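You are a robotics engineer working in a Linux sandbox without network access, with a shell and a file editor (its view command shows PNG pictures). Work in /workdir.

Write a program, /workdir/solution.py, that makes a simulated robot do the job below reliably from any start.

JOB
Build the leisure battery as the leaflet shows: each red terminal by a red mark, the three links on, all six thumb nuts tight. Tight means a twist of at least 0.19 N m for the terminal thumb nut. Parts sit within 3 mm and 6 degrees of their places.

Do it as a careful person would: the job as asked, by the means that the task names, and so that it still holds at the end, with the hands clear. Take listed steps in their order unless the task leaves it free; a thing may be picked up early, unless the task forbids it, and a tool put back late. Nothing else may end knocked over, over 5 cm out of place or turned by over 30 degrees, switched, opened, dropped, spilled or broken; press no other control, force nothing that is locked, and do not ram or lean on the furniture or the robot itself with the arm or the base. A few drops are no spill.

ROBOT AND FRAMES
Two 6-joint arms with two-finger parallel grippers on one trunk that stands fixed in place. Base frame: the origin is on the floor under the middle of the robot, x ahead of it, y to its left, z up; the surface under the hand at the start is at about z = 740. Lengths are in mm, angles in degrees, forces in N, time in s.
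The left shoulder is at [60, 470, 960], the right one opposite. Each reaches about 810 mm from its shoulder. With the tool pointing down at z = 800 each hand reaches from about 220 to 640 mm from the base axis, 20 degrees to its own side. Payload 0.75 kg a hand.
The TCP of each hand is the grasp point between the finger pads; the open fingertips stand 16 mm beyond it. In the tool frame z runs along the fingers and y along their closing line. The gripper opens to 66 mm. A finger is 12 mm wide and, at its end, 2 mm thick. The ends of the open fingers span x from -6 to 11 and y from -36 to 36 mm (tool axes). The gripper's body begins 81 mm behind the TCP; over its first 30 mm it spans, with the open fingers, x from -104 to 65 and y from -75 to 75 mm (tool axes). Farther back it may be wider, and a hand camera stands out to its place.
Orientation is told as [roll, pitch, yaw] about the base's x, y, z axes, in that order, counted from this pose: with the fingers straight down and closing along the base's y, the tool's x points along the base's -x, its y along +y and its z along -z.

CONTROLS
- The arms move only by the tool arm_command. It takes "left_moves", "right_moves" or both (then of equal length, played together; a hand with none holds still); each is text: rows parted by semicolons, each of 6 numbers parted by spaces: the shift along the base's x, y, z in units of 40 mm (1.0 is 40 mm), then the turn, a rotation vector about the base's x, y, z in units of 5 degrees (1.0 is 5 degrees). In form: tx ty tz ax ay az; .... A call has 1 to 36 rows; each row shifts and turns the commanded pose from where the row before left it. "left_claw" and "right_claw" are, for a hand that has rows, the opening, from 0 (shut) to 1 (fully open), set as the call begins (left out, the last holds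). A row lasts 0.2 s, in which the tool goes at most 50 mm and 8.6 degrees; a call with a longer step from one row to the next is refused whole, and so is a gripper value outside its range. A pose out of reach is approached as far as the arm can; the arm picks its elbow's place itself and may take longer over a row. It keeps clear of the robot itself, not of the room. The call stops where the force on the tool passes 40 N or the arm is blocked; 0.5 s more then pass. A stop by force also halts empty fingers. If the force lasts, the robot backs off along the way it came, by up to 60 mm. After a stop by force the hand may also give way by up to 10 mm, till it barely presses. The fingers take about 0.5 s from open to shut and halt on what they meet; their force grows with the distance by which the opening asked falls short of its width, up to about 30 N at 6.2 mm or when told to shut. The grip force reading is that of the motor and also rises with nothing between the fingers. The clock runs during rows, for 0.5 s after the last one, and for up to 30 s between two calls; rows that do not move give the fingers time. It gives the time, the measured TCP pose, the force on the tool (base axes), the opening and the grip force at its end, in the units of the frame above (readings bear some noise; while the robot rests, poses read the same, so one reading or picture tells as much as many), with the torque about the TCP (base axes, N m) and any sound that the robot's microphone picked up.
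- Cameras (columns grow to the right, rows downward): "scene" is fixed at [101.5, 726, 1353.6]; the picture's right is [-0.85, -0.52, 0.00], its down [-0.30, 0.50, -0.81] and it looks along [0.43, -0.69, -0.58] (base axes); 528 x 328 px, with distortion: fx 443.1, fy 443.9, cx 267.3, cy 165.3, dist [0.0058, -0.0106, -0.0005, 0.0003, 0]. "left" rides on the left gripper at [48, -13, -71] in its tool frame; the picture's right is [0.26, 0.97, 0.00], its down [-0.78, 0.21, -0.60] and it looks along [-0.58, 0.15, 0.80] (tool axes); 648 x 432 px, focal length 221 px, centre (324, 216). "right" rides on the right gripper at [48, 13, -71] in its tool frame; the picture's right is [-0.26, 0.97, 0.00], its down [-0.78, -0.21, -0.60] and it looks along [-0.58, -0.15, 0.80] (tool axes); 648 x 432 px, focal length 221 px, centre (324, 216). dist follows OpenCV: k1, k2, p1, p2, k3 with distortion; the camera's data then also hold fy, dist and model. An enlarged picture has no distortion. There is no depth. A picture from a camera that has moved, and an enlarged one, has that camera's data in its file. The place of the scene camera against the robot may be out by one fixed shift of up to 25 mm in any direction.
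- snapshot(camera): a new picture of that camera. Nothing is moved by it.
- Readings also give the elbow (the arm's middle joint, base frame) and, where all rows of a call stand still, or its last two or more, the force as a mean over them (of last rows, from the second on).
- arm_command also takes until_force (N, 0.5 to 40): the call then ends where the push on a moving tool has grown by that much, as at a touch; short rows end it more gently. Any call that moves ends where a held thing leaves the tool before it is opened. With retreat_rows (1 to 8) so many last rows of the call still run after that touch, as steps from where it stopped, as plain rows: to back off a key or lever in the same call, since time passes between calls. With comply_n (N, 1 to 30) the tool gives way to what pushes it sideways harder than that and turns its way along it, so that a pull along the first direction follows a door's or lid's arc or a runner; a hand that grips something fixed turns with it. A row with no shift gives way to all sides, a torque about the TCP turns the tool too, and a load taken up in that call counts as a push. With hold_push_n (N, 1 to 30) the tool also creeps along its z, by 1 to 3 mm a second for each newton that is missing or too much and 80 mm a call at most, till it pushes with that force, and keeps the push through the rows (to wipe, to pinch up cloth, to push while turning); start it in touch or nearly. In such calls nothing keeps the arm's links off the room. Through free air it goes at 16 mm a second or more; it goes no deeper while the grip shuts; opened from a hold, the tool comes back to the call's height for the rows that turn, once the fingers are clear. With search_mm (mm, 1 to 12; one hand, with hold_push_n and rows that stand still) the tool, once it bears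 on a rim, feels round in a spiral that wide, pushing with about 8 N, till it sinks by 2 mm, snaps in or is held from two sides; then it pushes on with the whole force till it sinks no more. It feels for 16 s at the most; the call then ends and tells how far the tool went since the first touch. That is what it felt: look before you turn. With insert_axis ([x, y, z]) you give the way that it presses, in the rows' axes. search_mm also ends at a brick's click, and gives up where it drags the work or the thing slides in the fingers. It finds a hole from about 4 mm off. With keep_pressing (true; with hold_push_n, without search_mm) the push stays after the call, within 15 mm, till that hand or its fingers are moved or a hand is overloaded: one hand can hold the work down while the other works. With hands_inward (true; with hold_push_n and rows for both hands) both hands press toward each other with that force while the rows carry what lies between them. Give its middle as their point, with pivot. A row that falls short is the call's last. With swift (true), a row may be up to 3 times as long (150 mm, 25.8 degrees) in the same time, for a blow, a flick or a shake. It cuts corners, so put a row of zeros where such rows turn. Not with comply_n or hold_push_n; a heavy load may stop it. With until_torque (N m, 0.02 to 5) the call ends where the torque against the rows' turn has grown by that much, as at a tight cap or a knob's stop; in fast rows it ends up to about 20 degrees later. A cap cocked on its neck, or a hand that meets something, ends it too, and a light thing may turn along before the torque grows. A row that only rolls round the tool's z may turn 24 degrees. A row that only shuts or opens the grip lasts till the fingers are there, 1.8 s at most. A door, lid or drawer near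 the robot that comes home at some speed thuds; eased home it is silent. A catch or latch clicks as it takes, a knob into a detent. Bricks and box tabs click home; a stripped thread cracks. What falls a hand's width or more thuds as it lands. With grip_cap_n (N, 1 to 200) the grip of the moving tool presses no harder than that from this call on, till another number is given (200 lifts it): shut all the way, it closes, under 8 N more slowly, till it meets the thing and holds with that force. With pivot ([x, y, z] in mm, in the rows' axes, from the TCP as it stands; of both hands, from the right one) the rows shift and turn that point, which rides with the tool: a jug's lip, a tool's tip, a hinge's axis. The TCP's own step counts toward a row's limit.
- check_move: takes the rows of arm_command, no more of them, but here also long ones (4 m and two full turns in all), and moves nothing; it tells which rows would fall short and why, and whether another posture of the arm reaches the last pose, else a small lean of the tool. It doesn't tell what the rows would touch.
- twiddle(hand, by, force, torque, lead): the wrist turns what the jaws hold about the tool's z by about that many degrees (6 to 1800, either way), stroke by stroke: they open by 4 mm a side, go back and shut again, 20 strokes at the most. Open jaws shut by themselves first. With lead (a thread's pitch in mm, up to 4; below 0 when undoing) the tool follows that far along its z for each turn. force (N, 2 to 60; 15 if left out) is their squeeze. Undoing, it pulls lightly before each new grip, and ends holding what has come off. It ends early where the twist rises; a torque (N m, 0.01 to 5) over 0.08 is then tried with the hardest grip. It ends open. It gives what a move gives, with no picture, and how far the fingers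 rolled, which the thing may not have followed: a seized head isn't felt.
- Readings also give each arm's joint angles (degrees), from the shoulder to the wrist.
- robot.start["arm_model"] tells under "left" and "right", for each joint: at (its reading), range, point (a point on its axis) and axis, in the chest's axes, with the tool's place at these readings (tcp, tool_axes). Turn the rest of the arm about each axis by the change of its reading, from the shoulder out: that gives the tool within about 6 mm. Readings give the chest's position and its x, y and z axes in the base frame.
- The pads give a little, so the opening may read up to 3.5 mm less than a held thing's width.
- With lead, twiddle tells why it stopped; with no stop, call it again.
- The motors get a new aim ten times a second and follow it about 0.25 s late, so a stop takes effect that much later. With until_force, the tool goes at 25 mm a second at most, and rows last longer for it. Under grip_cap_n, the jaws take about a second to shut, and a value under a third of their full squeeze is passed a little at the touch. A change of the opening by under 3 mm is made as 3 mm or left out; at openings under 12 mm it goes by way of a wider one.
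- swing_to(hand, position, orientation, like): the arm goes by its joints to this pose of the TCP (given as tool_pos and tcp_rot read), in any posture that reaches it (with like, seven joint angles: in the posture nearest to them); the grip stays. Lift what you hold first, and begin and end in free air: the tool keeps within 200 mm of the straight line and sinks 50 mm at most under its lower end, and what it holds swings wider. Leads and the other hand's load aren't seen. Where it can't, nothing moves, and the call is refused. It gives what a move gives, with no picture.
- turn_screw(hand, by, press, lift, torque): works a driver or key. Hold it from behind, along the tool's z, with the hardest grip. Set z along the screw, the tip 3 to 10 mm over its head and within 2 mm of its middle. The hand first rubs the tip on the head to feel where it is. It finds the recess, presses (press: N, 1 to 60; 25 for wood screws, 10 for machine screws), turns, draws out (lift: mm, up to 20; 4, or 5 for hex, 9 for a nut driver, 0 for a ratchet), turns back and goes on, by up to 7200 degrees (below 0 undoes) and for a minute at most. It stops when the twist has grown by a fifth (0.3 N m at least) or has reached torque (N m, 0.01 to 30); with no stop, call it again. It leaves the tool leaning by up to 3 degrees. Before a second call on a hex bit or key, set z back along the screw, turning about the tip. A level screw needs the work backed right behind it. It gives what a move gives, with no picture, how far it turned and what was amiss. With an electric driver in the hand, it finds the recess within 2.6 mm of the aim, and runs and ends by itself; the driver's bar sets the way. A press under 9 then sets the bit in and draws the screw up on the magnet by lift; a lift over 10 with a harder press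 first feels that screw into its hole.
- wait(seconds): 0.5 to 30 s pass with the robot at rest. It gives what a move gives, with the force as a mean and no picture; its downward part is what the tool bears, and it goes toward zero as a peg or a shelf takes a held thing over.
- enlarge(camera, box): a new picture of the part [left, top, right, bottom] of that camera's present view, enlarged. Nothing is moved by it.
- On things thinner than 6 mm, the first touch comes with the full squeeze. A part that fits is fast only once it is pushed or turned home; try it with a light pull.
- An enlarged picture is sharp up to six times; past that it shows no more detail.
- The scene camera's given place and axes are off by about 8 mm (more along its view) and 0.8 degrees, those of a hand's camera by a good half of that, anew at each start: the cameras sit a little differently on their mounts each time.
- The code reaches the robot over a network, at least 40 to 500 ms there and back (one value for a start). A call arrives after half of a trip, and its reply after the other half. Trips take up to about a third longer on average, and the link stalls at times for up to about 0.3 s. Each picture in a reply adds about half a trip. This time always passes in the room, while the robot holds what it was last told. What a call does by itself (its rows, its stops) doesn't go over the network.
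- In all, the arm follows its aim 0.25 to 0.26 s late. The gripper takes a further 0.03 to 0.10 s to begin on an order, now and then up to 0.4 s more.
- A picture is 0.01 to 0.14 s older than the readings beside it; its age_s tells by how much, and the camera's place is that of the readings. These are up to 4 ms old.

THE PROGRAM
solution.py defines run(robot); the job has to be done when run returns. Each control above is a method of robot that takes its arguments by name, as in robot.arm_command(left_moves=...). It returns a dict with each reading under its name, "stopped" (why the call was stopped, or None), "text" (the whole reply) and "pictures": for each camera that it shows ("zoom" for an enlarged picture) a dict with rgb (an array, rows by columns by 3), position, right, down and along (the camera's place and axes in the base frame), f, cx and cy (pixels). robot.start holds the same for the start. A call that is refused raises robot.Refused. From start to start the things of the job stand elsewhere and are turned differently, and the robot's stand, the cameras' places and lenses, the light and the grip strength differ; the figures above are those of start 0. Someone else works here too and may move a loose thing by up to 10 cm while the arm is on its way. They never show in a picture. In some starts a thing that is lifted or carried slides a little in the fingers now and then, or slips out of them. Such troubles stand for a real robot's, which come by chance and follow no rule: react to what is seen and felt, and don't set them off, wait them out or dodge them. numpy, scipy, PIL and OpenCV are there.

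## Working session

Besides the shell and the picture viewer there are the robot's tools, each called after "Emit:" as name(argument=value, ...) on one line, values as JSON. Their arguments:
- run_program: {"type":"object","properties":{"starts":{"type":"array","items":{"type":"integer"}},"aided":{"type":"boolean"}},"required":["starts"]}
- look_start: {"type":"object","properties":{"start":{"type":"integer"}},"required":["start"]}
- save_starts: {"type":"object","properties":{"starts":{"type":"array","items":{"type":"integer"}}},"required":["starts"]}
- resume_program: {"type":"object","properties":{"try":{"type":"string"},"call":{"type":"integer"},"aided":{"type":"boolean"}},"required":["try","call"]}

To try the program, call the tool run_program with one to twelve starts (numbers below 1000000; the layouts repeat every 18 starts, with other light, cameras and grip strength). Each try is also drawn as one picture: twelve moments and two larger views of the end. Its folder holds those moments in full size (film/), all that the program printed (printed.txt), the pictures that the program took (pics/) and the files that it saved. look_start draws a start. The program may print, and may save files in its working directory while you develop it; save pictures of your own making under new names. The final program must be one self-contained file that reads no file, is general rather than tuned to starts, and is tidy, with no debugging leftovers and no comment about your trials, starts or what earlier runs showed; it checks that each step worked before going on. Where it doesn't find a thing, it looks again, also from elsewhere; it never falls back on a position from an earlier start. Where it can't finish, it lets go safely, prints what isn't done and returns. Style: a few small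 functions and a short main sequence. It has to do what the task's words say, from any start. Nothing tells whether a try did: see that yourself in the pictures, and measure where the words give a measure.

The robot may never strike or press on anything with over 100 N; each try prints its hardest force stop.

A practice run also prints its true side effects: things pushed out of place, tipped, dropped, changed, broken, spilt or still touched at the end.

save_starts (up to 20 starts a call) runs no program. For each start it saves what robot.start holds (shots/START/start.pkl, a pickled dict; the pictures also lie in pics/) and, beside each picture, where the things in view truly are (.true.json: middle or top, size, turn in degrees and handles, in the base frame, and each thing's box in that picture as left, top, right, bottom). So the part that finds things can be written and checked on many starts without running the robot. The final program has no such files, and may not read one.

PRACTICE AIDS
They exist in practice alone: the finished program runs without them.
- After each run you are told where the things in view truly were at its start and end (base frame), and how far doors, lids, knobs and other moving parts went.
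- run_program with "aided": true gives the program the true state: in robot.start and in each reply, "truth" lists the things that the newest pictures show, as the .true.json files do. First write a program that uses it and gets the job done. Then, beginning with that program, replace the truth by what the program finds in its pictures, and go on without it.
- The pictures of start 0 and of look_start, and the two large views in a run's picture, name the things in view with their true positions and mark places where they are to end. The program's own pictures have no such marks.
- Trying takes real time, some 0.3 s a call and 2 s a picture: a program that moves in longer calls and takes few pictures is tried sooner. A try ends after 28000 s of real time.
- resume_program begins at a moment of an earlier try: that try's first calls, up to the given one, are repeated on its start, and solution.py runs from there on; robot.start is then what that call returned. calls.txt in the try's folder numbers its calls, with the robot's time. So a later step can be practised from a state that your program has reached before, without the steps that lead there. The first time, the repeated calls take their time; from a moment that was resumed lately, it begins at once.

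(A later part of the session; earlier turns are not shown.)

```bash
cd /workdir; cat src/a_motion.py src/b_shapes.py
```

```text
"""Builds the leisure battery: four cells into the case, three links on, six thumb nuts tight."""
import cv2
import numpy as np
from scipy import ndimage, optimize
from scipy.spatial.transform import Rotation

TABLE = 740.0
UP = np.array([0.0, 0.0, 1.0])


class Trouble(Exception):
    """A step did not work out."""


# ---------------------------------------------------------------- geometry

def turn(vector):
    return cv2.Rodrigues(np.radians(np.asarray(vector, float)))[0]


def turn_of(rotation):
    return Rotation.from_matrix(rotation).as_rotvec(degrees=True)


def frame(position=(0, 0, 0), rotation=np.eye(3)):
    pose = np.eye(4)
    pose[:3, :3], pose[:3, 3] = rotation, position
    return pose


def shift(x=0.0, y=0.0, z=0.0):
    return frame((x, y, z))


def spin(x=0.0, y=0.0, z=0.0):
    return frame(rotation=turn((x, y, z)))


def upright(x, y, yaw=0.0, z=TABLE):
    return shift(x, y, z) @ spin(z=yaw)


def apply(pose, points):
    return np.asarray(points, float) @ pose[:3, :3].T + pose[:3, 3]


def yaw_of(pose):
    return np.degrees(np.arctan2(pose[1, 0], pose[0, 0]))


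def lean_of(pose):
    return np.degrees(np.arccos(np.clip(pose[2, 2], -1, 1)))


def apart(a, b):
    """Level distance between two poses."""
    return float(np.hypot(*(a[:2, 3] - b[:2, 3])))


inv = np.linalg.inv
DOWN = spin(y=180)


# ---------------------------------------------------------------- arms

UPPER_ARM, FOREARM, HAND = np.array([60.0, 0.0, 300.0]), 300.0, 199.7
FRICTION = np.array([0.18, 0.8, 0.38, 0.22, 0.3, 0.22])
STRETCH = 598.0


def lead(q, slack, weight):
    """How far each joint's aim has to lie off its place: against the arm's weight, a cell's weight and friction."""
    upper, fore, hand = np.cos(np.radians([q[1] - 79, q[1] + q[2], q[1] + q[2] + q[4]]))
    own = [0, 0.9 * upper + 0.5 * fore, 0.3 * fore + 0.6 * hand, 0, 0, 0]
    load = [0, 0.78 * upper + 0.77 * fore + 0.5 * hand, 1.2 * fore + 0.8 * hand, 0, 1.5 * hand, 0]
    return FRICTION * slack * (1 + weight * np.array([0, 0.15, 0.25, 0, 0, 0])) - own - weight * np.array(load)


class Arm:
    """One arm. Poses are true ones as far as known: bias holds how far the joints lie off their readings."""

    def __init__(self, robot, side):
        self.robot, self.side = robot, side
        self.sign = 1 if side == "left" else -1
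        self.shoulder = np.array([60.0, 470.0 * self.sign, 960.0])
        along = np.array([-0.5772, 0.1525 * self.sign, 0.8023])
        right = np.array([0.2555 * self.sign, 0.9668, 0.0])
        self.told_mount = frame((47.5, -13 * self.sign, -70.8), np.c_[right, np.cross(along, right), along])
        self.mount = self.told_mount
        self.usual_bias, self.bias, self.slack = np.zeros((3, 6))
        self.load, self.hold, self.weight = None, None, 0.0
        self.read(robot.start)

    def read(self, reply):
        rotation = Rotation.from_euler("xyz", reply[self.side + "_tcp_rot"], degrees=True).as_matrix()
        self.joints = self.solve(frame(reply[self.side + "_tool_pos"], rotation) @ DOWN)
        self.gap = reply[self.side + "_finger_gap"]
        self.reply = reply

    def forward(self, q):
        upper = turn((0, 0, q[0])) @ turn((0, q[1], 0))
        fore = upper @ turn((0, q[2], 0))
        hand = fore @ turn((q[3], 0, 0)) @ turn((0, q[4], 0)) @ turn((q[5], 0, 0))
        position = self.shoulder + upper @ UPPER_ARM + fore[:, 0] * FOREARM + hand[:, 0] * HAND
        return frame(position, hand @ turn((0, 90, 0)))

    def wrist(self, pose):
        return pose[:3, 3] - pose[:3, 2] * HAND - self.shoulder

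    def solve(self, pose, stretch=605.9):
        w, upper = self.wrist(pose), np.linalg.norm(UPPER_ARM)
        span = min(np.linalg.norm(w), stretch)
        rise = np.arctan2(w[2], np.hypot(w[0], w[1]))
        above = np.arccos((upper ** 2 + span ** 2 - FOREARM ** 2) / (2 * upper * span))
        below = np.arccos((FOREARM ** 2 + span ** 2 - upper ** 2) / (2 * FOREARM * span))
        waist, fore = np.degrees([np.arctan2(w[1], w[0]), below - rise])
        shoulder = np.degrees(np.arctan2(UPPER_ARM[2], UPPER_ARM[0]) - rise - above)
        m = (turn((0, 0, waist)) @ turn((0, fore, 0))).T @ pose[:3, :3] @ turn((0, -90, 0))
        hand = [np.arctan2(m[1, 0], -m[2, 0]), np.arccos(np.clip(m[0, 0], -1, 1)), np.arctan2(m[0, 1], m[0, 2])]
        return np.r_[waist, shoulder, fore - shoulder, np.degrees(hand)]

    @property
    def pose(self):
        return self.forward(self.joints + self.bias)

    def path(self, first, goal, step):
        """Joint readings along the straight way to the goal, with the wrist turning the way its range allows."""
        last = self.solve(goal, STRETCH) - self.bias
        a, b = self.forward(first)[:3, 3], self.forward(last)[:3, 3]
        change = last - first
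        angle = np.hypot(change[0] - change[5], change[1] + change[2] + change[4]) + abs(change[3])
        count = int(np.ceil(max(np.linalg.norm(b - a) / step, angle / 6.5, 1)))
        shares = np.arange(1, count + 1) / count
        return [self.solve(frame(a + (b - a) * s, self.forward(first + change * s)[:3, :3]), 601) for s in shares]

    def move(self, *goals, step=35.0, claw=None, weight=None, **options):
        """Goes straight from goal to goal, leading each joint by its sag and friction. Tells why it was stopped."""
        rows, before = [], self.joints
        told = self.forward(before + lead(before, self.slack, self.weight))
        self.weight = self.weight if weight is None else weight
        for goal in goals:
            for joints in self.path(before, goal, step):
                self.slack = np.clip(self.slack + (joints - before) / 0.1, -1, 1)
                pose = self.forward(joints + lead(joints, self.slack, self.weight))
                row = np.r_[(pose[:3, 3] - told[:3, 3]) / 40, turn_of(pose[:3, :3] @ told[:3, :3].T) / 5]
                parts = int(np.ceil(max(np.linalg.norm(row[:3]) / 1.24, np.linalg.norm(row[3:]) / 1.7,
                                        abs(joints - before)[2] / (2.5 if self.weight else 6), 1e-9)))
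                rows += [row / parts] * parts
                told, before = pose, joints
        return self.play(rows + [np.zeros(6)], claw, **options)

    def play(self, rows, claw=None, **options):
        if claw is not None:
            options[self.side + "_claw"] = float(np.clip(claw / 66, 0, 1))
        for k in range(0, len(rows), 36):
            options[self.side + "_moves"] = ";".join(" ".join("%.5f" % v for v in row) for row in rows[k:k + 36])
            self.read(self.robot.arm_command(**options))
            if self.reply["stopped"]:
                return self.reply["stopped"]
        return None

    def reach(self, goal, within=1.0, point=(0, 0, 0), tries=5, **options):
        """Moves to the goal and corrects until the point (tool frame) lies within so many mm of its place."""
        for _ in range(tries):
            stopped = self.move(goal, **options)
            error = inv(goal) @ self.pose
            miss = (apply(error, point) - point) * (1, 1, 0.4)
            DBG("reach", self.side, apply(error, point) - point, turn_of(error[:3, :3]), self.joints + self.bias - self.solve(goal))  #DBG
            if stopped or max(np.linalg.norm(miss), np.linalg.norm(turn_of(error[:3, :3])) * 0.8) < within:
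                break
        return stopped

    def grasp(self, width, rows=3, **options):
        """Sets the fingers to that width in mm while the hand stands still."""
        self.play([np.zeros(6)] * rows, width, **options)

    def can_reach(self, pose, stretch=588.0):
        w = self.wrist(pose)
        if np.linalg.norm(w) > stretch or np.hypot(w[0], w[1]) < 170:
            return False
        q = self.solve(pose)
        return abs(q[5] - self.bias[5]) < 169 and abs(q[3]) < 100 and 12 < q[4] < 120


# ---------------------------------------------------------------- shapes of the parts

TINTS = {"light": (1 / 3, 1 / 3, 1 / 3), "red": (0.8, -1.2, 0.4), "blue": (-1, 0, 1), "green": (-0.5, 1, -0.5),
         "yellow": (0.2, 0.8, -1), "white": (0, 0, 1), "any": (0, 0, 0)}
TINTS.update({"not " + name: tuple(-v for v in weights) for name, weights in list(TINTS.items())})
BAY_X = (-87.0, -41.0, 5.0, 51.0)
RIM, FLOOR, STUD_Y, WASHER, STUD_TOP = 44.0, 7.0, 28.0, 91.0, 105.0


def line(a, b, inward, tint, count, skyline=False):
    """Edge samples as rows: point, direction, inward normal, what the inside has more of, skyline-only flag."""
    a, b = np.array(a, float), np.array(b, float)
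    along = (b - a) / np.linalg.norm(b - a)
    return [np.r_[a + (b - a) * s, along, inward, TINTS[tint], skyline] for s in (np.arange(count) + 1) / (count + 1)]


def oblong(x, y, z, size, tint, counts, skyline=False):
    w, l = size[0] / 2, size[1] / 2
    return [row for s in (-1, 1) for row in
            line((x - w, y + s * l, z), (x + w, y + s * l, z), (0, -s, 0), tint, counts[0], skyline)
            + line((x + s * w, y - l, z), (x + s * w, y + l, z), (-s, 0, 0), tint, counts[1], skyline)]


def circle(x, y, z, radius, tint, count, skyline=False):
    angles = np.arange(count) * 2 * np.pi / count
    return [np.r_[x + radius * c, y + radius * s, z, -s, c, 0, -c, -s, 0, TINTS[tint], skyline]
            for c, s in zip(np.cos(angles), np.sin(angles))]


def block(x, y, size, low, high):
    return [x - size[0] / 2, y - size[1] / 2, low], [x + size[0] / 2, y + size[1] / 2, high]


class Shape:
    """Edges to fit, blocks that fill it, and a patch to spot it by: place, tint, radius, least rough score."""

    def __init__(self, name, edges, blocks=(), key=None, turns=360):
        self.name, self.key, self.turns = name, key, turns
        self.edges, self.blocks = np.array(edges), np.array(blocks, float).reshape(-1, 2, 3)
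        self.middle = self.edges[:, :3].mean(0) * UP


def case_shape():
    edges = oblong(0, 0, RIM, (228, 118), "blue", (18, 9), True) + oblong(95, 0, RIM + 3, (28, 90), "green", (4, 12))
    for bay, x in enumerate(BAY_X):
        red = STUD_SIDE[bay]
        edges += oblong(x, 0, RIM, (41.2, 91.2), "not light", (4, 8))
        edges += oblong(x, 52.5 * red, RIM, (26, 9), "red", (5, 2))
        edges += oblong(x, -52.5 * red, RIM, (26, 9), "not light", (3, 1))
    blocks = [block(0, 0, (228, 118), 0, RIM), block(95, 0, (14, 50), RIM, 49.5)]
    return Shape("case", edges, blocks, ((95, 0, RIM + 3), "green", 30, 0.025))


def cell_shape(name, cap):
    """A cell with its red terminal at +y; cap is the side (+1, -1 or 0) whose terminal is capped."""
    edges = oblong(0, 0, 77, (39.9, 90.1), "blue", (7, 16), True) + circle(0, 0, 95.5, 8.1, "light", 24, True)
    blocks = [block(0, 0, (40, 90), 0, 77), block(0, 0, (15, 15), 0, 95.5)]
    for side, tint in ((1, "red"), (-1, "not white")):
        y = STUD_Y * side
        edges += circle(0, y, 82.5, 14.1, tint, 32)
        edges += circle(0, y, 98.5, 11, tint, 20, True) if side == cap else circle(0, y, 84, 8.1, "white", 24)
        blocks += [block(0, y, (20, 20), 0, 98.5) if side == cap else block(0, y, (6, 6), 0, 98)]
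    return Shape(name, edges, blocks, ((0, STUD_Y, 95 if cap == 1 else 82.5), "red", 14, 0.08))


def link_shape():
    edges = oblong(0, 0, 2.3, (65.5, 17.6), "any", (18, 5), True) + oblong(0, 0, 0, (66, 18), "any", (18, 5))
    edges += oblong(0, 0, 11.5, (15.8, 17.7), "yellow", (6, 6), True)
    edges += circle(-23, 0, 2.3, -4.15, "any", 20, True) + circle(23, 0, 2.3, -4.15, "any", 20, True)
    return Shape("link", edges, [block(0, 0, (66, 18), 0, 2.3), block(0, 0, (17, 19), 0, 11.5)],
                 ((0, 0, 12), "yellow", 9, 0.06), 180)


def nut_shape():
    edges = circle(0, 0, 22, 12.55, "any", 40) + circle(0, 0, 22, 3.17, "not light", 20)
    return Shape("nut", edges, [block(0, 0, (24, 24), 0, 22)], ((0, 0, 22), "not light", 3.2, 0.085), 1)


def joined(parts, bare=()):
    """One shape of several, given as (shape, pose); those in bare only hide what lies behind them."""
    edges = [np.c_[apply(pose, s.edges[:, :3]), s.edges[:, 3:6] @ pose[:3, :3].T, s.edges[:, 6:9] @ pose[:3, :3].T,
                   s.edges[:, 9:]] for s, pose in parts]
    blocks = [np.sort(apply(pose, s.blocks), axis=1) for s, pose in [*parts, *bare]]
    return Shape(parts[0][0].name, np.vstack(edges), np.vstack(blocks), parts[0][0].key)


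def finger_shape(gap):
    edges = []
    for s in (1, -1):
        y = gap / 2 - 0.06
        near, outer, far = (8.5, s * y, 16), (8.5, s * (y + 1.64), 16), (-1.45, s * y, 16)
        edges += line(near, far, (0, 0.7 * s, -0.7), "not light", 6) + line(near, outer, -UP, "not light", 1)
        edges += line(outer, (13.65, s * (y + 13.22), -10), (-1, 0, 0), "not light", 14)
        edges += line(far, (-10.6, s * (y + 2.49), -10), (0, s, 0), "not light", 14)
    return Shape("fingers", edges)


STUD_SIDE = (1, -1, 1, -1)
CASE, LINK, NUT = case_shape(), link_shape(), nut_shape()
MINUS_CELL, LINK_CELL, PLUS_CELL = cell_shape("minus cell", -1), cell_shape("link cell", 0), cell_shape("plus cell", 1)
CELLS = (MINUS_CELL, LINK_CELL, PLUS_CELL)
FINGER = np.array([(9.5, -0.7, 17), (9.5, 3, 17), (-2.5, -0.7, 17), (-2.5, 3, 17), (15, 14, -10), (-12, 2, -10),
                   (23, 38, -52), (23, 5, -52), (-32, 5, -60), (-32, 45, -60)])
```

```bash
cd /workdir; cat src/c_vision.py
```

```text
# ---------------------------------------------------------------- seeing

class View:
    """A picture of a hand camera, with the joint readings at which it was taken."""

    def __init__(self, arm, picture):
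        self.arm, self.gap = arm, arm.gap
        self.rgb = cv2.GaussianBlur(np.asarray(picture["rgb"], np.float32) / 255, (0, 0), 0.7)
        self.f, self.centre = picture["f"], np.array([picture["cx"], picture["cy"]]) - 0.5
        axes = np.array([picture["right"], picture["down"], picture["along"]]).T
        camera = frame(picture["position"], Rotation.from_matrix(axes).as_matrix())
        self.joints = arm.solve(camera @ inv(arm.told_mount))
        self.refresh()

    def follow(self, bias):
        self.tool = self.arm.forward(self.joints + bias)
        self.camera = self.tool @ self.arm.mount
        self.to_camera = inv(self.camera)

    def refresh(self):
        """Takes in the arm's present camera mount and joint bias, and marks what the fingers leave clear."""
        self.follow(self.arm.bias)
        self.clear = np.zeros(self.rgb.shape[:2], np.uint8)
        self.clear[3:-3, 3:-3] = 1
        for s in (1, -1):
            corners = self.pixels(apply(self.tool, (FINGER + (0, self.gap / 2, 0)) * (1, s, 1)))
            cv2.fillConvexPoly(self.clear, cv2.convexHull(np.round(corners).astype(np.int32)), 0)

    def pixels(self, points):
        p = apply(self.to_camera, points)
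        return p[..., :2] / np.maximum(p[..., 2:], 1.0) * self.f + self.centre

    def sample(self, image, pixels):
        flat = np.clip(pixels, -5, 5000).reshape(-1, pixels.shape[-2], 2).astype(np.float32)
        values = cv2.remap(image, flat, None, cv2.INTER_LINEAR)
        return values.reshape(pixels.shape[:-1] + image.shape[2:])

    def hidden(self, points, things):
        """Which points lie behind the blocks of the things, given as (shape, pose)."""
        hit = np.zeros(len(points), bool)
        for shape, pose in things:
            start, eye = apply(inv(pose), points)[:, None], apply(inv(pose), self.camera[:3, 3])
            a = (shape.blocks[:, 0] + 0.05 - start) / (eye - start + 1e-9)
            b = (shape.blocks[:, 1] - 0.05 - start) / (eye - start + 1e-9)
            enter, leave = np.minimum(a, b).max(2), np.maximum(a, b).min(2)
            hit |= ((leave > np.maximum(enter, 0)) & (enter < 1)).any(1)
        return hit

    def visible(self, shape, pose, others=()):
        points, inward = apply(pose, shape.edges[:, :3]), shape.edges[:, 6:9] @ pose[:3, :3].T
        rays = self.camera[:3, 3] - points
        far_side = (rays * inward).sum(1) > 0.02 * np.linalg.norm(rays, axis=1)
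        seen = (self.sample(self.clear, self.pixels(points)) > 0) & (far_side | (shape.edges[:, 12] == 0))
        return seen & ~self.hidden(points, [(shape, pose), *others]) & (rays @ pose[:3, 2] > 0)

    def from_above(self, image, height, corner, size, grain=1.0):
        """The picture laid out on a level plane: rows run along x, columns along y."""
        plane = np.array([[0, grain, corner[0]], [grain, 0, corner[1]], [0, 0, height], [0, 0, 1]])
        lens = np.array([[self.f, 0, self.centre[0]], [0, self.f, self.centre[1]], [0, 0, 1]])
        warp = lens @ self.to_camera[:3] @ plane
        laid = cv2.warpPerspective(image, warp, size[::-1], flags=cv2.INTER_LINEAR | cv2.WARP_INVERSE_MAP)
        rows, columns = np.ogrid[:size[0], :size[1]]
        laid[warp[2, 0] * columns + warp[2, 1] * rows + warp[2, 2] < 10] = 0
        return laid


def contrast(change, tints):
    """How strongly a colour change across each edge agrees with what the edge should show."""
    return np.where(tints.any(-1), (change * tints).sum(-1), np.linalg.norm(change, axis=-1) * 0.6)


def seek_edges(view, edges, pose, reach):
    """Looks across each edge, reach mm either way. Gives found pixels, normals, offsets and strengths."""
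    at, ahead, inside = (view.pixels(apply(pose, edges[:, :3] + d))
                         for d in (0, 0.1 * edges[:, 3:6], 0.1 * edges[:, 6:9]))
    normal = (ahead - at)[:, ::-1] * (1, -1)
    normal /= np.linalg.norm(normal, axis=1, keepdims=True) + 1e-9
    scale = ((inside - at) * normal).sum(1) * 10
    normal *= np.sign(scale)[:, None]
    step = np.maximum(0.5, reach * abs(scale) / 5)
    ticks = np.arange(-8, 9)
    colours = view.sample(view.rgb, at[:, None] + (normal * step[:, None])[:, None] * ticks[:, None])
    strength = contrast(colours[:, 4:] + colours[:, 3:-1] - colours[:, 1:-3] - colours[:, :-4], edges[:, None, 9:12]) / 2
    best = np.argmax((strength * np.exp(-0.5 * (ticks[2:-2] / 5) ** 2))[:, 1:-1], axis=1) + 1
    a, b, c = (strength[np.arange(len(best)), best + k] for k in (-1, 0, 1))
    offset = (best - 6 + np.clip(0.5 * (a - c) / np.minimum(a - 2 * b + c, -1e-9), -1, 1)) * step
    return at + normal * offset[:, None], normal, offset / step, b


def settle(view, edges, pose, reach, prior):
    """Moves the pose so that the edges lie on those in the picture; prior gives further residuals and slopes."""
    found, normal, _, strength = seek_edges(view, edges, pose, reach)
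    for _ in range(4):
        points = apply(pose, edges[:, :3])
        p = apply(view.to_camera, points)
        miss = ((view.pixels(points) - found) * normal).sum(1)
        push = np.c_[normal, -(normal * p[:, :2]).sum(1) / p[:, 2]] * view.f / p[:, 2:] @ view.to_camera[:3, :3]
        slopes = np.c_[push, np.radians(np.cross(points - pose[:3, 3], push))]
        spread = np.maximum(0.4, reach * view.f / p[:, 2] / 3)
        weight = (strength > 0.02) / (1 + (miss / spread) ** 2) / (2 * spread) ** 2
        extra, extra_slopes = prior(pose)
        matrix = slopes.T * weight @ slopes + extra_slopes.T @ extra_slopes + 1e-3 * np.eye(6)
        change = -np.linalg.solve(matrix, slopes.T @ (weight * miss) + extra_slopes.T @ extra)
        pose = frame(pose[:3, 3] + change[:3], turn(change[3:]) @ pose[:3, :3])
    return pose


def standing(view, guess, lean=2.5, height=8.0):
    """Prior: the thing stands on the same plane as the guess, within what the arm's bias may be off."""
    wrist, axis = apply(view.tool, (0, 0, -HAND)), guess[:3, 2]

    def prior(pose):
        up, lever = pose[:3, 2], wrist - pose[:3, 3]
        tip = np.degrees(np.cross(axis, up))
        slopes = np.zeros((4, 6))
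        slopes[:3, 3:] = (np.eye(3) - np.outer(axis, axis)) / lean
        slopes[3] = np.r_[-up, np.radians(np.cross(up, lever))] / height
        return np.r_[tip / lean, (up @ lever - axis @ (wrist - guess[:3, 3])) / height], slopes
    return prior


def match(view, shape, pose, others=()):
    """The share of the edges in view that the picture bears out, and how many are in view."""
    edges = shape.edges[view.visible(shape, pose, others)]
    if len(edges) < 12:
        return 0.0, len(edges)
    _, _, offset, strength = seek_edges(view, edges, pose, 1.0)
    return float(np.mean((abs(offset) < 1.8) & (strength > 0.03))), len(edges)


def fit(view, shape, pose, prior, reaches=(4, 2.5, 1.5, 0.8), others=()):
    for reach in reaches:
        edges = shape.edges[view.visible(shape, pose, others)]
        if len(edges) < 12:
            break
        pose = settle(view, edges, pose, reach, prior)
    return pose


def rough_scores(view, edges, poses, width):
    """For many poses at once: how well the colours on both sides of the edges agree with the shape."""
    sides = [view.pixels(np.einsum("nij,kj->nki", poses[:, :3, :3], edges[:, :3] + s * width * edges[:, 6:9])
                         + poses[:, None, :3, 3]) for s in (1, -1)]
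    seen = (view.sample(view.clear, sides[0]) > 0) & (view.sample(view.clear, sides[1]) > 0)
    agreement = contrast(view.sample(view.rgb, sides[0]) - view.sample(view.rgb, sides[1]), edges[:, 9:12])
    return (np.clip(agreement, -0.1, 0.25) * seen).sum(1) / (seen.sum(1) + 0.2 * len(edges))


def seeds(view, shape, middle, radius):
    """Places near the middle where the key patch of the shape seems to be, the likeliest first."""
    (_, _, height), tint, size, least = shape.key
    grain = size / 4
    corner = np.asarray(middle) - radius - 4 * size
    cells = (int(2 * (radius + 4 * size) / grain),) * 2
    laid = view.from_above(view.rgb @ np.float32(TINTS[tint]), TABLE + height, corner, cells, grain)
    seen = view.from_above(view.clear, TABLE + height, corner, cells, grain).astype(np.float32)
    inner, outer = (cv2.GaussianBlur(laid * seen, (0, 0), s) / (cv2.GaussianBlur(seen, (0, 0), s) + 1e-3)
                    for s in (2.5, 6))
    response = (inner - outer) * seen
    peaks = np.argwhere((response == cv2.dilate(response, np.ones((9, 9)))) & (response > least * 0.4))
    places = [corner + p * grain for p in sorted(peaks, key=lambda p: -response[tuple(p)])]
    return [p for p in places if np.linalg.norm(p - middle) < radius][:30]


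class Sighting:
    """A shape fitted in a view."""

    def __init__(self, view, shape, pose, others=()):
        self.view, self.shape, self.in_camera = view, shape, view.to_camera @ pose
        self.share, self.count = match(view, shape, pose, others)
        self.score = (self.share - 0.6) * self.count
        self.sure = self.share > 0.75 and self.count > 0.4 * len(shape.edges)

    @property
    def pose(self):
        return self.view.camera @ self.in_camera

    @property
    def footing(self):
        """Where it stands on the table, going by its bearing alone."""
        eye, top = self.view.camera[:3, 3], apply(self.pose, self.shape.middle)
        x, y, _ = eye + (top - eye) * (TABLE + self.shape.middle[2] - eye[2]) / (top[2] - eye[2])
        return upright(x, y, yaw_of(self.pose))


def spot(view, shape, middle, radius, others=(), lean=2.5):
    """The things of that shape that stand on the table near the middle, the surest first."""
    key, _, size, least = shape.key
    width, found = float(np.clip(size / 5, 1.5, 4)), []
    nudges = np.array([(0, 0), (1, 1), (1, -1), (-1, 1), (-1, -1)]) * width * 0.8
    tries = np.array([shift(*n) @ spin(z=yaw) @ shift(-key[0], -key[1])
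                      for yaw in range(0, shape.turns, 5) for n in nudges])
    for seed in seeds(view, shape, middle, radius + np.hypot(*key[:2])):
        poses = upright(*seed) @ tries
        scores = rough_scores(view, shape.edges[::3], poses, width)
        if scores.max() > least:
            guess = poses[np.argmax(scores)]
            reaches = np.array([2.5, 1.6, 1, 0.6, 0.4]) * width
            found.append(Sighting(view, shape, fit(view, shape, guess, standing(view, guess, lean), reaches, others), others))
    return sorted((s for s in found if s.sure), key=lambda s: -s.score)


def track(view, shape, guess, others=(), lean=2.5, height=8.0):
    """Fits the shape near where it should be, and from a ring of places around that if it is not there."""
    prior, best = standing(view, guess, lean, height), None
    size = min(np.ptp(shape.edges[:, 0]) / 8, 8.0)
    for x, y in ((0, 0), (1, 0), (-1, 0), (0, 1), (0, -1), (1, 1), (-1, -1), (1, -1), (-1, 1)):
        pose = fit(view, shape, shift(x * size, y * size) @ guess, prior, (size, 0.6 * size, 2, 1.2, 0.7), others)
        found = Sighting(view, shape, pose, others)
        best = found if best is None or found.score > best.score else best
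        if best.share > 0.82:
            break
    return best


def calibrate(arm, views):
    """Finds where the camera sits on the hand from the outline of the fingertips in pictures of one framing."""
    view = views[0]
    kept, view.rgb = view.rgb, np.max([v.rgb for v in views], axis=0)
    view.clear[:] = 1
    edges, start = finger_shape(view.gap).edges, view.tool
    offsets = np.mgrid[-13:14:1.3, -10:11:1.3, -18:19:2.5].reshape(3, -1).T
    poses = np.array([view.camera @ frame(d) @ inv(arm.mount) for d in offsets])
    pose = poses[np.argmax(rough_scores(view, edges, poses, 0.9))]

    def prior(guess):
        return turn_of(guess[:3, :3] @ start[:3, :3].T) / 0.4, np.c_[np.zeros((3, 3)), np.eye(3) / 0.4]
    for reach in (1.5, 1.0, 0.6, 0.4):
        pose = settle(view, edges, pose, reach, prior)
    share = np.mean(abs(seek_edges(view, edges, pose, 0.5)[2]) < 2)
    arm.mount, view.rgb = inv(pose) @ view.camera, kept
    return share


def look(arm, points=None):
    """Takes a picture with the arm's camera, enlarged to frame the points if any are given."""
    if points is None:
        return View(arm, arm.robot.snapshot(camera=arm.side)["pictures"][arm.side])
    p = apply(inv(arm.pose @ arm.mount), points)
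    pixels = np.clip(p[:, :2] / np.maximum(p[:, 2:], 1) * 221 + (324, 216), 0, (648, 432))
    low, high = pixels.min(0), pixels.max(0)
    half = np.array([3, 2]) * int(np.clip(np.ceil(max((high - low) / (6, 4))), 27, 108))
    middle = np.clip(np.round((low + high) / 2), half, (648, 432) - half).astype(int)
    box = [int(v) for v in (*(middle - half), *(middle + half))]
    return View(arm, arm.robot.enlarge(camera=arm.side, box=box)["pictures"]["zoom"])


def family(shape):
    return LINK_CELL if shape in CELLS else shape


def group(sightings, radius):
    """Sorts sightings into those of one and the same thing, the surest first, one to a view."""
    groups = []
    for s in sorted(sightings, key=lambda s: -s.score):
        at = s.footing
        near = [g for g in groups if family(g[0][0].shape) is family(s.shape)
                and (apart(g[0][1], at) < radius or s.shape is CASE)]
        if not near:
            groups.append([(s, at)])
            continue
        nearest = min(near, key=lambda g: apart(g[0][1], at))
        if all(other.view is not s.view for other, _ in nearest):
            nearest.append((s, at))
    return [[s for s, _ in g] for g in groups]


def tune(arms, views, groups):
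    """Finds the joint biases with which the things stand level on the table, and in one place from all views."""
    def misses(biases):
        for arm, bias in zip(arms, biases.reshape(-1, 6)):
            arm.bias = arm.usual_bias = bias
        for view in views:
            view.follow(view.arm.bias)
        out = [biases / np.tile([1, 1, 1.5, 2.5, 2.5, 3], len(arms))]
        for sightings in groups:
            places = np.array([s.footing[:2, 3] for s in sightings])
            out.append((places - places.mean(0)).ravel() / 2.5)
            for s in sightings:
                pose, grain = s.pose, s.in_camera[2, 3] / s.view.f
                doubt = grain * (1 if s.shape is CASE else 3 if s.shape in CELLS else 12)
                out.append(np.r_[np.degrees(pose[:2, 2]) / (0.4 * doubt), (pose[2, 3] - TABLE) / (2 * doubt)])
        return np.concatenate(out)
    misses(optimize.least_squares(misses, np.concatenate([a.bias for a in arms]), loss="cauchy", max_nfev=15).x)


def level(sighting, height=TABLE):
    """Corrects the arm's joint bias so that the thing seen stands upright at that height."""
    view, doubt = sighting.view, np.diag([0, 0.4, 0.6, 1, 1, 0])

    def miss(bias):
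        view.follow(bias)
        return np.r_[sighting.pose[:2, 2] * 500, sighting.pose[2, 3] - height]
    bias = view.arm.usual_bias
    slopes = np.array([miss(bias + row * 0.1) - miss(bias) for row in doubt]).T * 10
    view.arm.bias = bias - doubt @ np.linalg.pinv(slopes) @ miss(bias)
    view.follow(view.arm.bias)
```

```bash
cd /workdir; cat src/d_bench.py src/e_hands.py src/f_build.py; cat dev/xp.py dev/mk.py dev/dbg.py
```

```text
# ---------------------------------------------------------------- what is on the table

GRID, CORNER, CELLS_ACROSS = 4.0, np.array([60.0, -720.0]), (200, 380)
WANTED = {CASE: 1, LINK_CELL: 4, LINK: 3, NUT: 6}
LOOKOUTS = (((250, 370, 1060, 0, 3), (250, 130, 1060, 0, 3), (410, 130, 1040, 0, -8), (470, 350, 1060, 0, -8)),
            ((330, 480, 1040, 0, 0), (300, 250, 1000, 180, 0), (260, 60, 980, 0, 8), (400, 70, 990, -35, -10),
             (480, 220, 990, -30, -10), (540, 420, 1020, 0, -10)))


class Thing:
    def __init__(self, shape, pose):
        self.shape, self.pose, self.seat = shape, pose, None

    def corners(self, margin=0.0):
        low, high = self.shape.blocks[:, 0].min(0) - margin, self.shape.blocks[:, 1].max(0) + margin
        return apply(self.pose, [(x, y, z) for x in (low[0], high[0]) for y in (low[1], high[1]) for z in (low[2], high[2])])


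def grid_index(points):
    index = np.round((np.asarray(points)[..., :2] - CORNER) / GRID).astype(int)
    return tuple(np.moveaxis(np.clip(index, 0, np.array(CELLS_ACROSS) - 1), -1, 0))


def fill(image, corners, value):
    cv2.fillConvexPoly(image, cv2.convexHull(np.round(corners).astype(np.int32)), value)


def wood(view):
    red, green, blue = np.moveaxis(view.rgb, -1, 0) + 1e-3
    return (red > 0.3) & (green > 0.66 * red) & (green < 1.03 * red) & (blue > 0.3 * red) & (blue < 0.84 * red)


class Bench:
    """The arms, the things of the job, and where the table is bare."""

    def __init__(self, robot):
        self.arms = [Arm(robot, "left"), Arm(robot, "right")]
        self.things, self.bare = [], None

    def all_of(self, shape):
        return [t for t in self.things if family(t.shape) is shape]

    @property
    def case(self):
        return self.all_of(CASE)[0]

    def battery(self):
        """The case with all that sits in it, as one shape."""
        seated = [(t.shape, t.seat) for t in self.things if t.seat is not None]
        return joined([(CASE, np.eye(4))] + [p for p in seated if p[0] in CELLS], [p for p in seated if p[0] not in CELLS])

    def note_case(self, pose):
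        self.case.pose = pose
        for thing in self.things:
            if thing.seat is not None:
                thing.pose = pose @ thing.seat

    def others(self, *things):
        return [(t.shape, t.pose) for t in self.things if t not in things]

    def park(self, arm, claw=None):
        if arm.pose[2, 3] < 1000:
            arm.move(frame(np.r_[arm.pose[:2, 3], 1020], arm.pose[:3, :3]), step=45)
        arm.move(upright(300, 420 * arm.sign, 0, 1070) @ DOWN, step=45, claw=claw)

    def survey(self):
        """Looks the table over with both hands, from further places if something is missing."""
        views, sightings = [], []
        for arm in self.arms:
            self.park(arm, 66)
        for number, lookouts in enumerate(LOOKOUTS):
            for arm in self.arms:
                wide, near = [], []
                for x, y, z, yaw, pitch in lookouts:
                    arm.move(upright(x, y * arm.sign, yaw * arm.sign, z) @ spin(y=pitch) @ DOWN, step=45)
                    wide.append(look(arm))
                    near.append(look(arm, apply(arm.pose @ arm.mount, [(-160, -215, 221), (160, 0, 221)])))
                self.park(arm)
                if number == 0 and calibrate(arm, wide) < 0.8:
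                    raise Trouble("the %s camera does not see its fingertips" % arm.side)
                for view in wide + near:
                    view.refresh()
                    views.append(view)
                    sightings += [s for shape in (CASE, *CELLS, LINK, NUT)
                                  for s in spot(view, shape, (420, view.camera[1, 3]), 380)]
            for radius in (45, 25, 15):
                tune(self.arms, views, group(sightings, radius))
            self.note_things(group(sightings, 15))
            if len(self.things) == sum(WANTED.values()):
                break
        self.map_table(views)

    def note_things(self, groups):
        self.things = []
        for sightings in sorted(groups, key=lambda g: -sum(s.score for s in g)):
            best = sightings[0]
            if len(self.all_of(family(best.shape))) < WANTED[family(best.shape)] and best.share > 0.8:
                self.things.append(Thing(best.shape, best.footing))

    def map_table(self, views):
        seen, bare = np.zeros((2, *CELLS_ACROSS), np.float32)
        for view in views:
            clear = view.clear.copy()
            for thing in self.things:
                fill(clear, view.pixels(thing.corners(5)), 0)
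            seen += view.from_above(clear, TABLE, CORNER, CELLS_ACROSS, GRID)
            bare += view.from_above(clear * wood(view), TABLE, CORNER, CELLS_ACROSS, GRID)
        distance, nearest = ndimage.distance_transform_edt(seen == 0, return_indices=True)
        bare = ((bare > 0.55 * seen)[tuple(nearest)] & (distance < 45 / GRID)).astype(np.uint8)
        for thing in self.things:
            fill(bare, (thing.corners(8)[:, 1::-1] - CORNER[::-1]) / GRID, 1)
        self.bare = ndimage.binary_closing(bare)

    def heights(self, without=(), margin=5.0):
        """How high things stand over the table. What is not bare table may rise as steeply as the leaflet."""
        inside = ndimage.distance_transform_edt(~self.bare) * GRID
        heights = np.where(self.bare, 0, np.minimum(20 + 1.75 * inside, 270)).astype(np.float32)
        for thing in self.things:
            if thing not in without:
                layer = np.zeros_like(heights)
                fill(layer, (thing.corners(margin)[:, 1::-1] - CORNER[::-1]) / GRID, thing.corners()[:, 2].max() - TABLE)
                heights = np.maximum(heights, layer)
        return heights


# ---------------------------------------------------------------- taking and carrying

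def hand_points(gap):
    """Points on the outside of the fingers, the gripper's body and the camera, in the tool frame."""
    fingers = [(x, s * (gap / 2 + y), z) for z, xs, thick in
               ((16, (-6, 11), 3), (-10, (-11, 14), 14), (-40, (-22, 0, 21), 32), (-70, (-32, 0, 24), 45))
               for x in xs for y in (0, thick) for s in (1, -1)]
    body = [(x, y, z) for x in np.linspace(-104, 65, 10) for y in np.linspace(-75, 75, 9) for z in (-81, -115)]
    return np.array(fingers + body + [(x, y, -63) for x in (35, 62) for y in (-28, 0, 28)])


def overlap(heights, points):
    """How deep the points lie in what stands on the table (below zero: by how much they clear it)."""
    return float((heights[grid_index(points)] + TABLE - points[..., 2]).max())


class Grip:
    """A way to hold a thing. pose is the tool's in the thing's frame: the fingertips at the height tips, the pads
    over the place at; clear is how far the hand has to rise for the fingertips to be over its top."""

    def __init__(self, yaw, tilt, tips, width, opening, clear, pad=3.0, at=(0, 0), cost=0.0):
        pose = spin(z=yaw) @ spin(y=-tilt) @ DOWN
        lowest = apply(pose, [(-3, 0, 16), (9, 0, 16)])[:, 2].min()
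        self.pose = frame(np.r_[at - apply(pose, (pad, 0, 11))[:2], tips - lowest], pose[:3, :3])
        self.width, self.opening, self.clear, self.cost = width, opening, clear, cost + abs(tilt)


def travel(bench, arm, goal, claw=None):
    """Takes the hand to the goal over the top of whatever is in the way."""
    points = hand_points(max(arm.gap, claw or 0))
    if arm.load:
        points = np.vstack([points, apply(inv(arm.pose), arm.load.corners(0))])
    heights, start = bench.heights([arm.load], 14), arm.pose
    way = np.array([apply(arm.forward(q + arm.bias), points) for q in arm.path(arm.joints, goal, 12)])
    levels = np.linspace(start[2, 3], goal[2, 3], len(way) + 1)[1:]
    top = max(level + overlap(heights, step) for level, step in zip(levels, way)) + 20
    top = min(max(top, start[2, 3], goal[2, 3]), 1060)
    for pose in (shift(z=top - start[2, 3]) @ start, shift(z=top - goal[2, 3]) @ goal):
        if apart(pose, goal) > 8 or top - goal[2, 3] > 8:
            arm.move(pose, claw=claw)
    return arm.reach(goal, 4, tries=2, claw=claw)


def locate(bench, arm, thing):
    """Finds the thing in a close picture and levels the arm's bias on it."""
    view = look(arm, thing.corners(12))
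    others = bench.others(thing)
    best = max((track(view, shape, thing.pose, others, 1.5) for shape in (CELLS if thing.shape in CELLS else [thing.shape])),
               key=lambda s: s.score)
    DBG("locate", best.shape.name, best.share, best.count, (best.pose - thing.pose)[:3, 3], np.degrees(best.pose[:2, 2]), view=view, items=[(best.shape, best.pose)])  #DBG
    if not best.sure:
        raise Trouble("the %s is not where it was" % thing.shape.name)
    level(best)
    thing.shape, thing.pose = best.shape, best.footing


def pick(bench, arm, thing, grip):
    travel(bench, arm, shift(z=grip.clear + 25) @ thing.pose @ grip.pose, claw=grip.opening + 16)
    locate(bench, arm, thing)
    arm.reach(shift(z=grip.clear + 5) @ thing.pose @ grip.pose, 2, tries=2, claw=grip.opening)
    locate(bench, arm, thing)
    arm.reach(thing.pose @ grip.pose, 1.0, (0, 0, 12), step=10)
    arm.grasp(0)
    DBG("grasp", thing.shape.name, arm.gap, (inv(thing.pose @ grip.pose) @ arm.pose)[:3, 3])  #DBG
    arm.load, arm.hold = thing, inv(arm.pose) @ thing.pose
    arm.reach(shift(z=20) @ arm.pose, 6, step=10, tries=2, weight=float(thing.shape in CELLS))
    thing.pose = arm.pose @ arm.hold


# ---------------------------------------------------------------- building

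def compare(bench, arm, seat):
    """Looks at the held part and the battery together; gives the part's pose as seen from its seat."""
    part, case = arm.load, bench.case
    around = apply(case.pose @ seat, [(x, y, RIM - seat[2, 3] if part.shape in CELLS else 0) for x in (-75, 75) for y in (-55, 55)])
    view = look(arm, np.vstack([apply(arm.pose @ arm.hold, part.shape.edges[:, :3]), around]))
    held = track(view, part.shape, view.tool @ arm.hold, lean=4, height=4)
    battery = track(view, bench.battery(), case.pose, [(part.shape, held.pose)])
    error = inv(battery.pose @ seat) @ held.pose
    DBG("compare", held.share, held.count, battery.share, battery.count, "err", error[:3, 3], turn_of(error[:3, :3]), "hold", (inv(view.tool) @ held.pose)[:3, 3], view=view, items=[(held.shape, held.pose), (battery.shape, battery.pose)])  #DBG
    arm.hold = inv(view.tool) @ held.pose
    level(battery)
    bench.note_case(battery.footing)
    part.pose = held.pose
    return error


def hold_at(bench, arm, seat, height):
    """The tool's pose that has the held part at that height over its seat."""
    return bench.case.pose @ shift(z=height) @ seat @ inv(arm.hold)


def lower(bench, arm, seat, end, step=3.0):
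    """Creeps down towards that height over the seat, righting the aim at each step. Gives the height reached."""
    def offset():
        return (inv(bench.case.pose @ seat) @ arm.pose @ arm.hold)[:3, 3]
    stalls = 0
    while offset()[2] > end and stalls < 3:
        height = offset()[2]
        if arm.move(hold_at(bench, arm, seat, height - step), step=step):
            break
        stalls = stalls + 1 if height - offset()[2] < 1 else 0
        DBG("lower", offset(), np.array(arm.reply[arm.side + "_contact_force"]))  #DBG
    return offset()[2]
import sys,pickle
from main import *
import dbg
from tap import Tap
SH={s.name:s for s in (CASE,LINK,NUT,*CELLS)}
def save(B,path,*extra):
    pickle.dump(([{k:v for k,v in a.__dict__.items() if k not in('robot','reply','load')} for a in B.arms],[(t.shape.name,t.pose,t.seat,[a.load is t for a in B.arms]) for t in B.things],B.bare,*extra),open(path,'wb'))
def load(robot,path):
    A,T,bare,*extra=pickle.load(open(path,'rb')); B=Bench(robot)
    for a,d in zip(B.arms,A): d=dict(d); d.pop('robot',0); d.pop('reply',0); a.__dict__.update(d)
    B.things=[Thing(SH[t[0]],t[1]) for t in T]; B.bare=bare
    for th,t in zip(B.things,T):
        if len(t)>2:
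            th.seat=t[2]
            for a,h in zip(B.arms,t[3]):
                if h: a.load=th
    return (B,*extra)
def truth(robot,cam='scene'):
    r=robot.snapshot(camera=cam); return r.get('truth')
def short(r):
    t=r['text']; return ' | '.join(l for l in t.splitlines() if not l.startswith(('left_','right_','chest','t:')))[:400]
import glob,sys
src="".join(open(f).read() for f in sorted(glob.glob('/workdir/src/[a-z]_*.py')))
open('/workdir/dev/main.py','w').write(src.replace("TABLE = 740.0","from dbg import DBG\nTABLE = 740.0",1))
open('/workdir/dev/final.py','w').write("".join(l for l in src.splitlines(True) if not l.rstrip().endswith('#DBG')))
import numpy as np, cv2, os
np.set_printoptions(precision=1, suppress=True, linewidth=200)
STATE=dict(tap=None,n=0,f=None,dir='.',pics=True)
def fmt(a): return '%.2f'%a if isinstance(a,(float,np.floating)) else str(a)
def DBG(*a,view=None,items=(),others=()):
    if STATE['tap'] is None: return
    if STATE['f'] is None: STATE['f']=open(STATE['dir']+'/dbg.txt','w'); os.makedirs(STATE['dir']+'/ov',exist_ok=True)
    n=STATE['tap'].n; s='%d '%n+' '.join(map(fmt,a)); STATE['f'].write(s+'\n'); STATE['f'].flush()
    if view is not None and STATE['pics']:
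        cv2.imwrite(STATE['dir']+'/ov/%04d_%s.jpg'%(n,a[0].split()[0]),paint(view,items,others=others,text=s[:64]))
def paint(v,items=(),k=1,others=(),mask=False,text=None):
    from main import seek_edges,apply
    im=np.clip(v.rgb[:,:,::-1]*255,0,255).astype(np.uint8)
    if mask: im[v.clear==0]=im[v.clear==0]//2+np.array([60,0,60],np.uint8)
    im=cv2.resize(im,None,fx=k,fy=k,interpolation=cv2.INTER_CUBIC)
    for shape,pose,*lab in items:
        e=shape.edges[v.visible(shape,pose,list(others)+[(i[0],i[1]) for i in items if i[1] is not pose])]
        if not len(e): continue
        _,_,off,st=seek_edges(v,e,pose,1.0); U=v.pixels(apply(pose,e[:,:3]))
        for u,o,s in zip(U,off,st):
            cv2.circle(im,tuple(np.round(((u+0.5)*k-0.5)*4).astype(int).tolist()),6,(0,255,0) if abs(o)<1.8 and s>0.03 else (255,0,255),-1,cv2.LINE_AA,2)
        if lab: cv2.putText(im,lab[0],tuple((U.mean(0)*k+10).astype(int).tolist()),0,0.5,(255,0,0),1)
    if text: cv2.putText(im,text,(4,18),0,0.55,(0,0,0),3); cv2.putText(im,text,(4,18),0,0.55,(0,255,255),1)
    return im
```

View /workdir/start0/pics/000_scene.png

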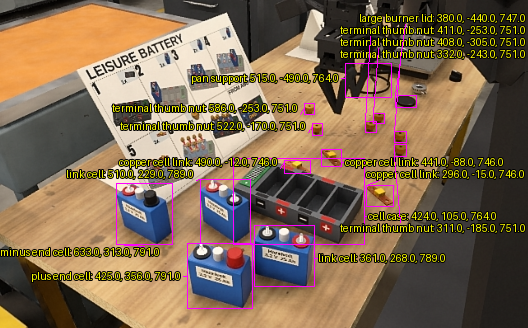

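```bash
cd /workdir; cat dev/tap.py dev/calls.py dev/ov.py dev/replay.py dev/data.py dev/lay.py; ls tmp shots | head -80; ls runs/024_start5 runs/022_start5
```

```text
"""records every call, for offline replay"""
import pickle, numpy as np, cv2, time, glob, copy
def pack(r):
    r=dict(r)
    if r.get('pictures'):
        r['pictures']={k:{**P,'rgb':cv2.imencode('.png',np.asarray(P['rgb']),[cv2.IMWRITE_PNG_COMPRESSION,1])[1]} for k,P in r['pictures'].items()}
    return r
def unpack(r):
    r=dict(r)
    if r.get('pictures'):
        r['pictures']={k:{**P,'rgb':cv2.imdecode(P['rgb'],cv2.IMREAD_COLOR)} for k,P in r['pictures'].items()}
    return r
class Tap:
    def __init__(s,robot):
        s.robot=robot; s.start=robot.start; s.Refused=robot.Refused; s.f=open('tap.pkl','wb'); s.n=0; s.put('start',{},robot.start); s.last=robot.start
    def put(s,name,k,r): pickle.dump((name,k,pack(r)),s.f); s.f.flush()
    def note(s,**k): s.put('note',k,{})
    def __getattr__(s,name):
        def f(**k):
            r=getattr(s.robot,name)(**k); s.n+=1; s.put(name,k,r); s.last=r; return r
        return f
def rundir(n): return glob.glob(f'/workdir/runs/{int(n):03d}_*')[0]
def records(n):
    out=[]
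    with open(rundir(n)+'/tap.pkl','rb') as f:
        while True:
            try: out.append(pickle.load(f))
            except (EOFError,pickle.UnpicklingError): return out
"""calls.py RUN from to"""
import sys; sys.path[:0]=['/workdir/dev']
from replay import *
np.set_printoptions(precision=1,suppress=True,linewidth=200)
R=recs(sys.argv[1])
for n in range(int(sys.argv[2]),min(int(sys.argv[3])+1,len(R))):
    name,k,r=R[n]
    if name in('snapshot','enlarge'): print(n,name); continue
    s='right' if 'right_moves' in k or k.get('hand')=='right' else 'left'
    o={a:(round(b,2) if isinstance(b,float) else b) for a,b in k.items() if 'moves' not in a}
    rows=np.array([[float(v) for v in x.split()] for x in k[s+'_moves'].split(';')]) if s+'_moves' in k else np.zeros((0,6))
    extra=' | '.join(l for l in r['text'].splitlines() if not l.startswith(('left_','right_','chest','t:','left joints','right joints')))[:300]
    print(n,s[0],name if name!='arm_command' else len(rows),rows.sum(0)*[40,40,40,5,5,5],o or '','->',r[s+'_tool_pos'],r[s+'_tcp_rot'],'F',r[s+'_contact_force'],'gap',r[s+'_finger_gap'],extra)
"""ov.py RUN[_start] from to [cols] [width] [pattern]"""
import sys,glob,cv2,os
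from sheet import sheet
a=sys.argv; r=a[1].split('_'); d=glob.glob('/workdir/runs/%03d_start%s'%(int(r[0]),r[1] if len(r)>1 else '*'))[0] if a[1]!='re' else '/workdir/tmp/re'
F=[f for f in sorted(glob.glob(d+'/ov/*.jpg')) if int(a[2])<=int(os.path.basename(f)[:4])<=int(a[3]) and (len(a)<7 or any(p in f for p in a[6].split(',')))]
sheet([cv2.imread(f) for f in F[:20]],'/workdir/tmp/s.png',int(a[4]) if len(a)>4 else 3,int(a[5]) if len(a)>5 else None); print(len(F))
"""offline replay of a tap.pkl: replay.py RUN[_start] -> runs solution.run on the recorded replies"""
import sys,glob,pickle,os,numpy as np
sys.path[:0]=['/workdir/dev','/workdir']
from tap import unpack
class End(BaseException): pass
class Refused(Exception): pass
def rdir(r):
    r=str(r).split('_'); return glob.glob('/workdir/runs/%03d_start%s'%(int(r[0]),r[1] if len(r)>1 else '*'))[0]
def recs(r):
    out=[]
    with open(rdir(r)+'/tap.pkl','rb') as f:
        while True:
            try: out.append(pickle.load(f))
            except (EOFError,pickle.UnpicklingError): return [o for o in out if o[0]!='note']
class Replay:
    Refused=Refused
    def __init__(s,r,until=None):
        s.R=recs(r); s.start=unpack(s.R[0][2]); s.n=0; s.until=until or len(s.R)-1; s.last=s.start
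    def note(s,**k): pass
    def __getattr__(s,name):
        def f(**k):
            if s.n>=s.until or s.R[s.n+1][0]!=name: raise End(s.n,name)
            s.n+=1; s.last=unpack(s.R[s.n][2]); return s.last
        return f
def setup(r,until=None):
    import dbg,shutil
    shutil.rmtree('/workdir/tmp/re',ignore_errors=True); os.makedirs('/workdir/tmp/re'); dbg.STATE.update(dir='/workdir/tmp/re',f=None)
    robot=dbg.STATE['tap']=Replay(r,until); return robot
import sys,pickle,glob,cv2,numpy as np
sys.path[:0]=['/workdir/dev','/workdir/src']
from tap import unpack
from sheet import sheet
np.set_printoptions(precision=2, suppress=True, linewidth=170)
def recs(d):
    out=[]
    with open(d+'/tap.pkl','rb') as f:
        while True:
            try: out.append(pickle.load(f))
            except (EOFError,pickle.UnpicklingError): return out
SETS=sorted(glob.glob('/workdir/runs/01[01]_*'),key=lambda d:int(d.split('start')[1]))
def shots(d):
    R=recs(d); out=[]; note=None
    for name,k,r in R:
        if name=='note' and k['tag'] in('survey','close'): note=k
        if name in('snapshot','enlarge'):
            out.append(dict(note,P=list(unpack(r)['pictures'].values())[0],zoom=name=='enlarge'))
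    return R[0][2],out,R[-1][1]['things']
from main import *
import time
class Fake:
    def __init__(s,start): s.start=start
NAMES={'cell case':CASE,'minus end cell':MINUS_CELL,'link cell':LINK_CELL,'plus end cell':PLUS_CELL,'copper cell link':LINK,'terminal thumb nut':NUT}
def views(d,verbose=False):
    st,S,T=shots(d); arms={s:Arm(Fake(st),s) for s in('left','right')}
    for s in S: s['v']=View(arms[s['side']],s['P'])
    for side,A in arms.items():
        q=calibrate(A,[s['v'] for s in S if s['side']==side and not s['zoom'] and s['tag']=='survey'])
        if verbose: print(d[-8:],side,'%.2f'%q,A.mount[:3,3]-A.told_mount[:3,3],turn_of(A.mount[:3,:3]@A.told_mount[:3,:3].T))
    for s in S: s['v'].refresh()
    return arms,S,[(NAMES[t['name']],upright(*t['centre'][:2],t['yaw'])) for t in T if t['name'] in NAMES]
def paint(v,items=(),k=1,others=(),mask=False,text=None):
    im=np.clip(v.rgb[:,:,::-1]*255,0,255).astype(np.uint8)
    if mask: im[v.clear==0]=im[v.clear==0]//2+np.array([60,0,60],np.uint8)
    im=cv2.resize(im,None,fx=k,fy=k,interpolation=cv2.INTER_CUBIC)
    for shape,pose,*lab in items:
        e=shape.edges[v.visible(shape,pose,others)]
        if not len(e): continue
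        _,_,off,st=seek_edges(v,e,pose,1.0); U=v.pixels(apply(pose,e[:,:3]))
        for u,o,s in zip(U,off,st):
            cv2.circle(im,tuple(np.round(((u+0.5)*k-0.5)*4).astype(int).tolist()),4,(0,255,0) if abs(o)<1.8 and s>0.03 else (255,0,255),-1,cv2.LINE_AA,2)
        if lab: cv2.putText(im,lab[0],tuple((U.mean(0)*k+10).astype(int).tolist()),0,0.5,(255,0,0),1)
    if text: cv2.putText(im,text,(4,18),0,0.6,(0,0,0),3); cv2.putText(im,text,(4,18),0,0.6,(0,255,255),1)
    return im
import sys; sys.path.insert(0,'/workdir/dev')
from lib import *
from sheet import sheet
import glob
def things(s):
    T={}
    for f in sorted(glob.glob(f'/workdir/shots/{s}/pics/*.true.json')):
        d=json.load(open(f))
        L=d if isinstance(d,list) else d.get('things',d)
        for t in L: T[(t['name'],tuple(t['centre']))]=t
    return list(T.values())
if __name__=='__main__':
    ims=[]
    for s in range(18):
        im=np.full((400,620,3),255,np.uint8); k=0.52
        P=lambda x,y:(int(310-y*k),int(400-(x-100)*k))
        for sy in (470,-470):
            cv2.circle(im,P(60,sy),int(570*k),(200,200,200),1)
        for t in things(s):
            c=t['centre']; w,l=t['size'][:2]; R=rz(t['yaw'])[:2,:2]
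            pts=np.array([P(*(np.array(c[:2])+R@[a*w/2,b*l/2])) for a,b in((1,1),(1,-1),(-1,-1),(-1,1))])
            col={'cell case':(0,0,0),'link cell':(255,0,0),'minus end cell':(128,0,0),'plus end cell':(255,0,255),'copper cell link':(0,128,255),'terminal thumb nut':(0,0,255)}.get(t['name'],(150,150,150))
            cv2.polylines(im,[pts],True,col,1)
            if t['name']=='cell case': cv2.line(im,P(*c[:2]),P(*(np.array(c[:2])+R@[114,0])),(0,160,0),2)
            if 'cell' in t['name'] and col[2]!=255 and col!=(0,0,0) or t['name']=='plus end cell': cv2.circle(im,P(*(np.array(c[:2])+R@[0,28])),3,(0,0,255),-1)
        cv2.putText(im,str(s),(5,25),0,0.8,(0,0,0),2); cv2.rectangle(im,(0,0),(619,399),(0,0,0),1); ims.append(im)
    sheet(ims[:9],'/workdir/tmp/lay1.png',3); sheet(ims[9:],'/workdir/tmp/lay2.png',3)
shots:
0
1
10
11
12
13
14
15
16
17
2
3
4
5
6
7
8
9

tmp:
a.png
an1.py
an2.py
an3.py
an4.py
an5.py
b.png
cellviews.pkl
dq.pkl
fine.pkl
lay.png
lay1.png
lay2.png
layouts.py
o0
o1
p1.py
re
s.png
s1.png
scenes0.png
scenes1.png
scenes2.png
st0.pkl
st1.pkl
state.pkl
state2.pkl
state3.pkl
t1.pkl
t1.py
t2.py
v20.pkl
runs/022_start5:
calls.txt
dbg.txt
film
film.png
ov
pics
printed.txt
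solution.py
tap.pkl

runs/024_start5:
calls.txt
film
film.png
pics
printed.txt
solution.py
tap.pkl
```

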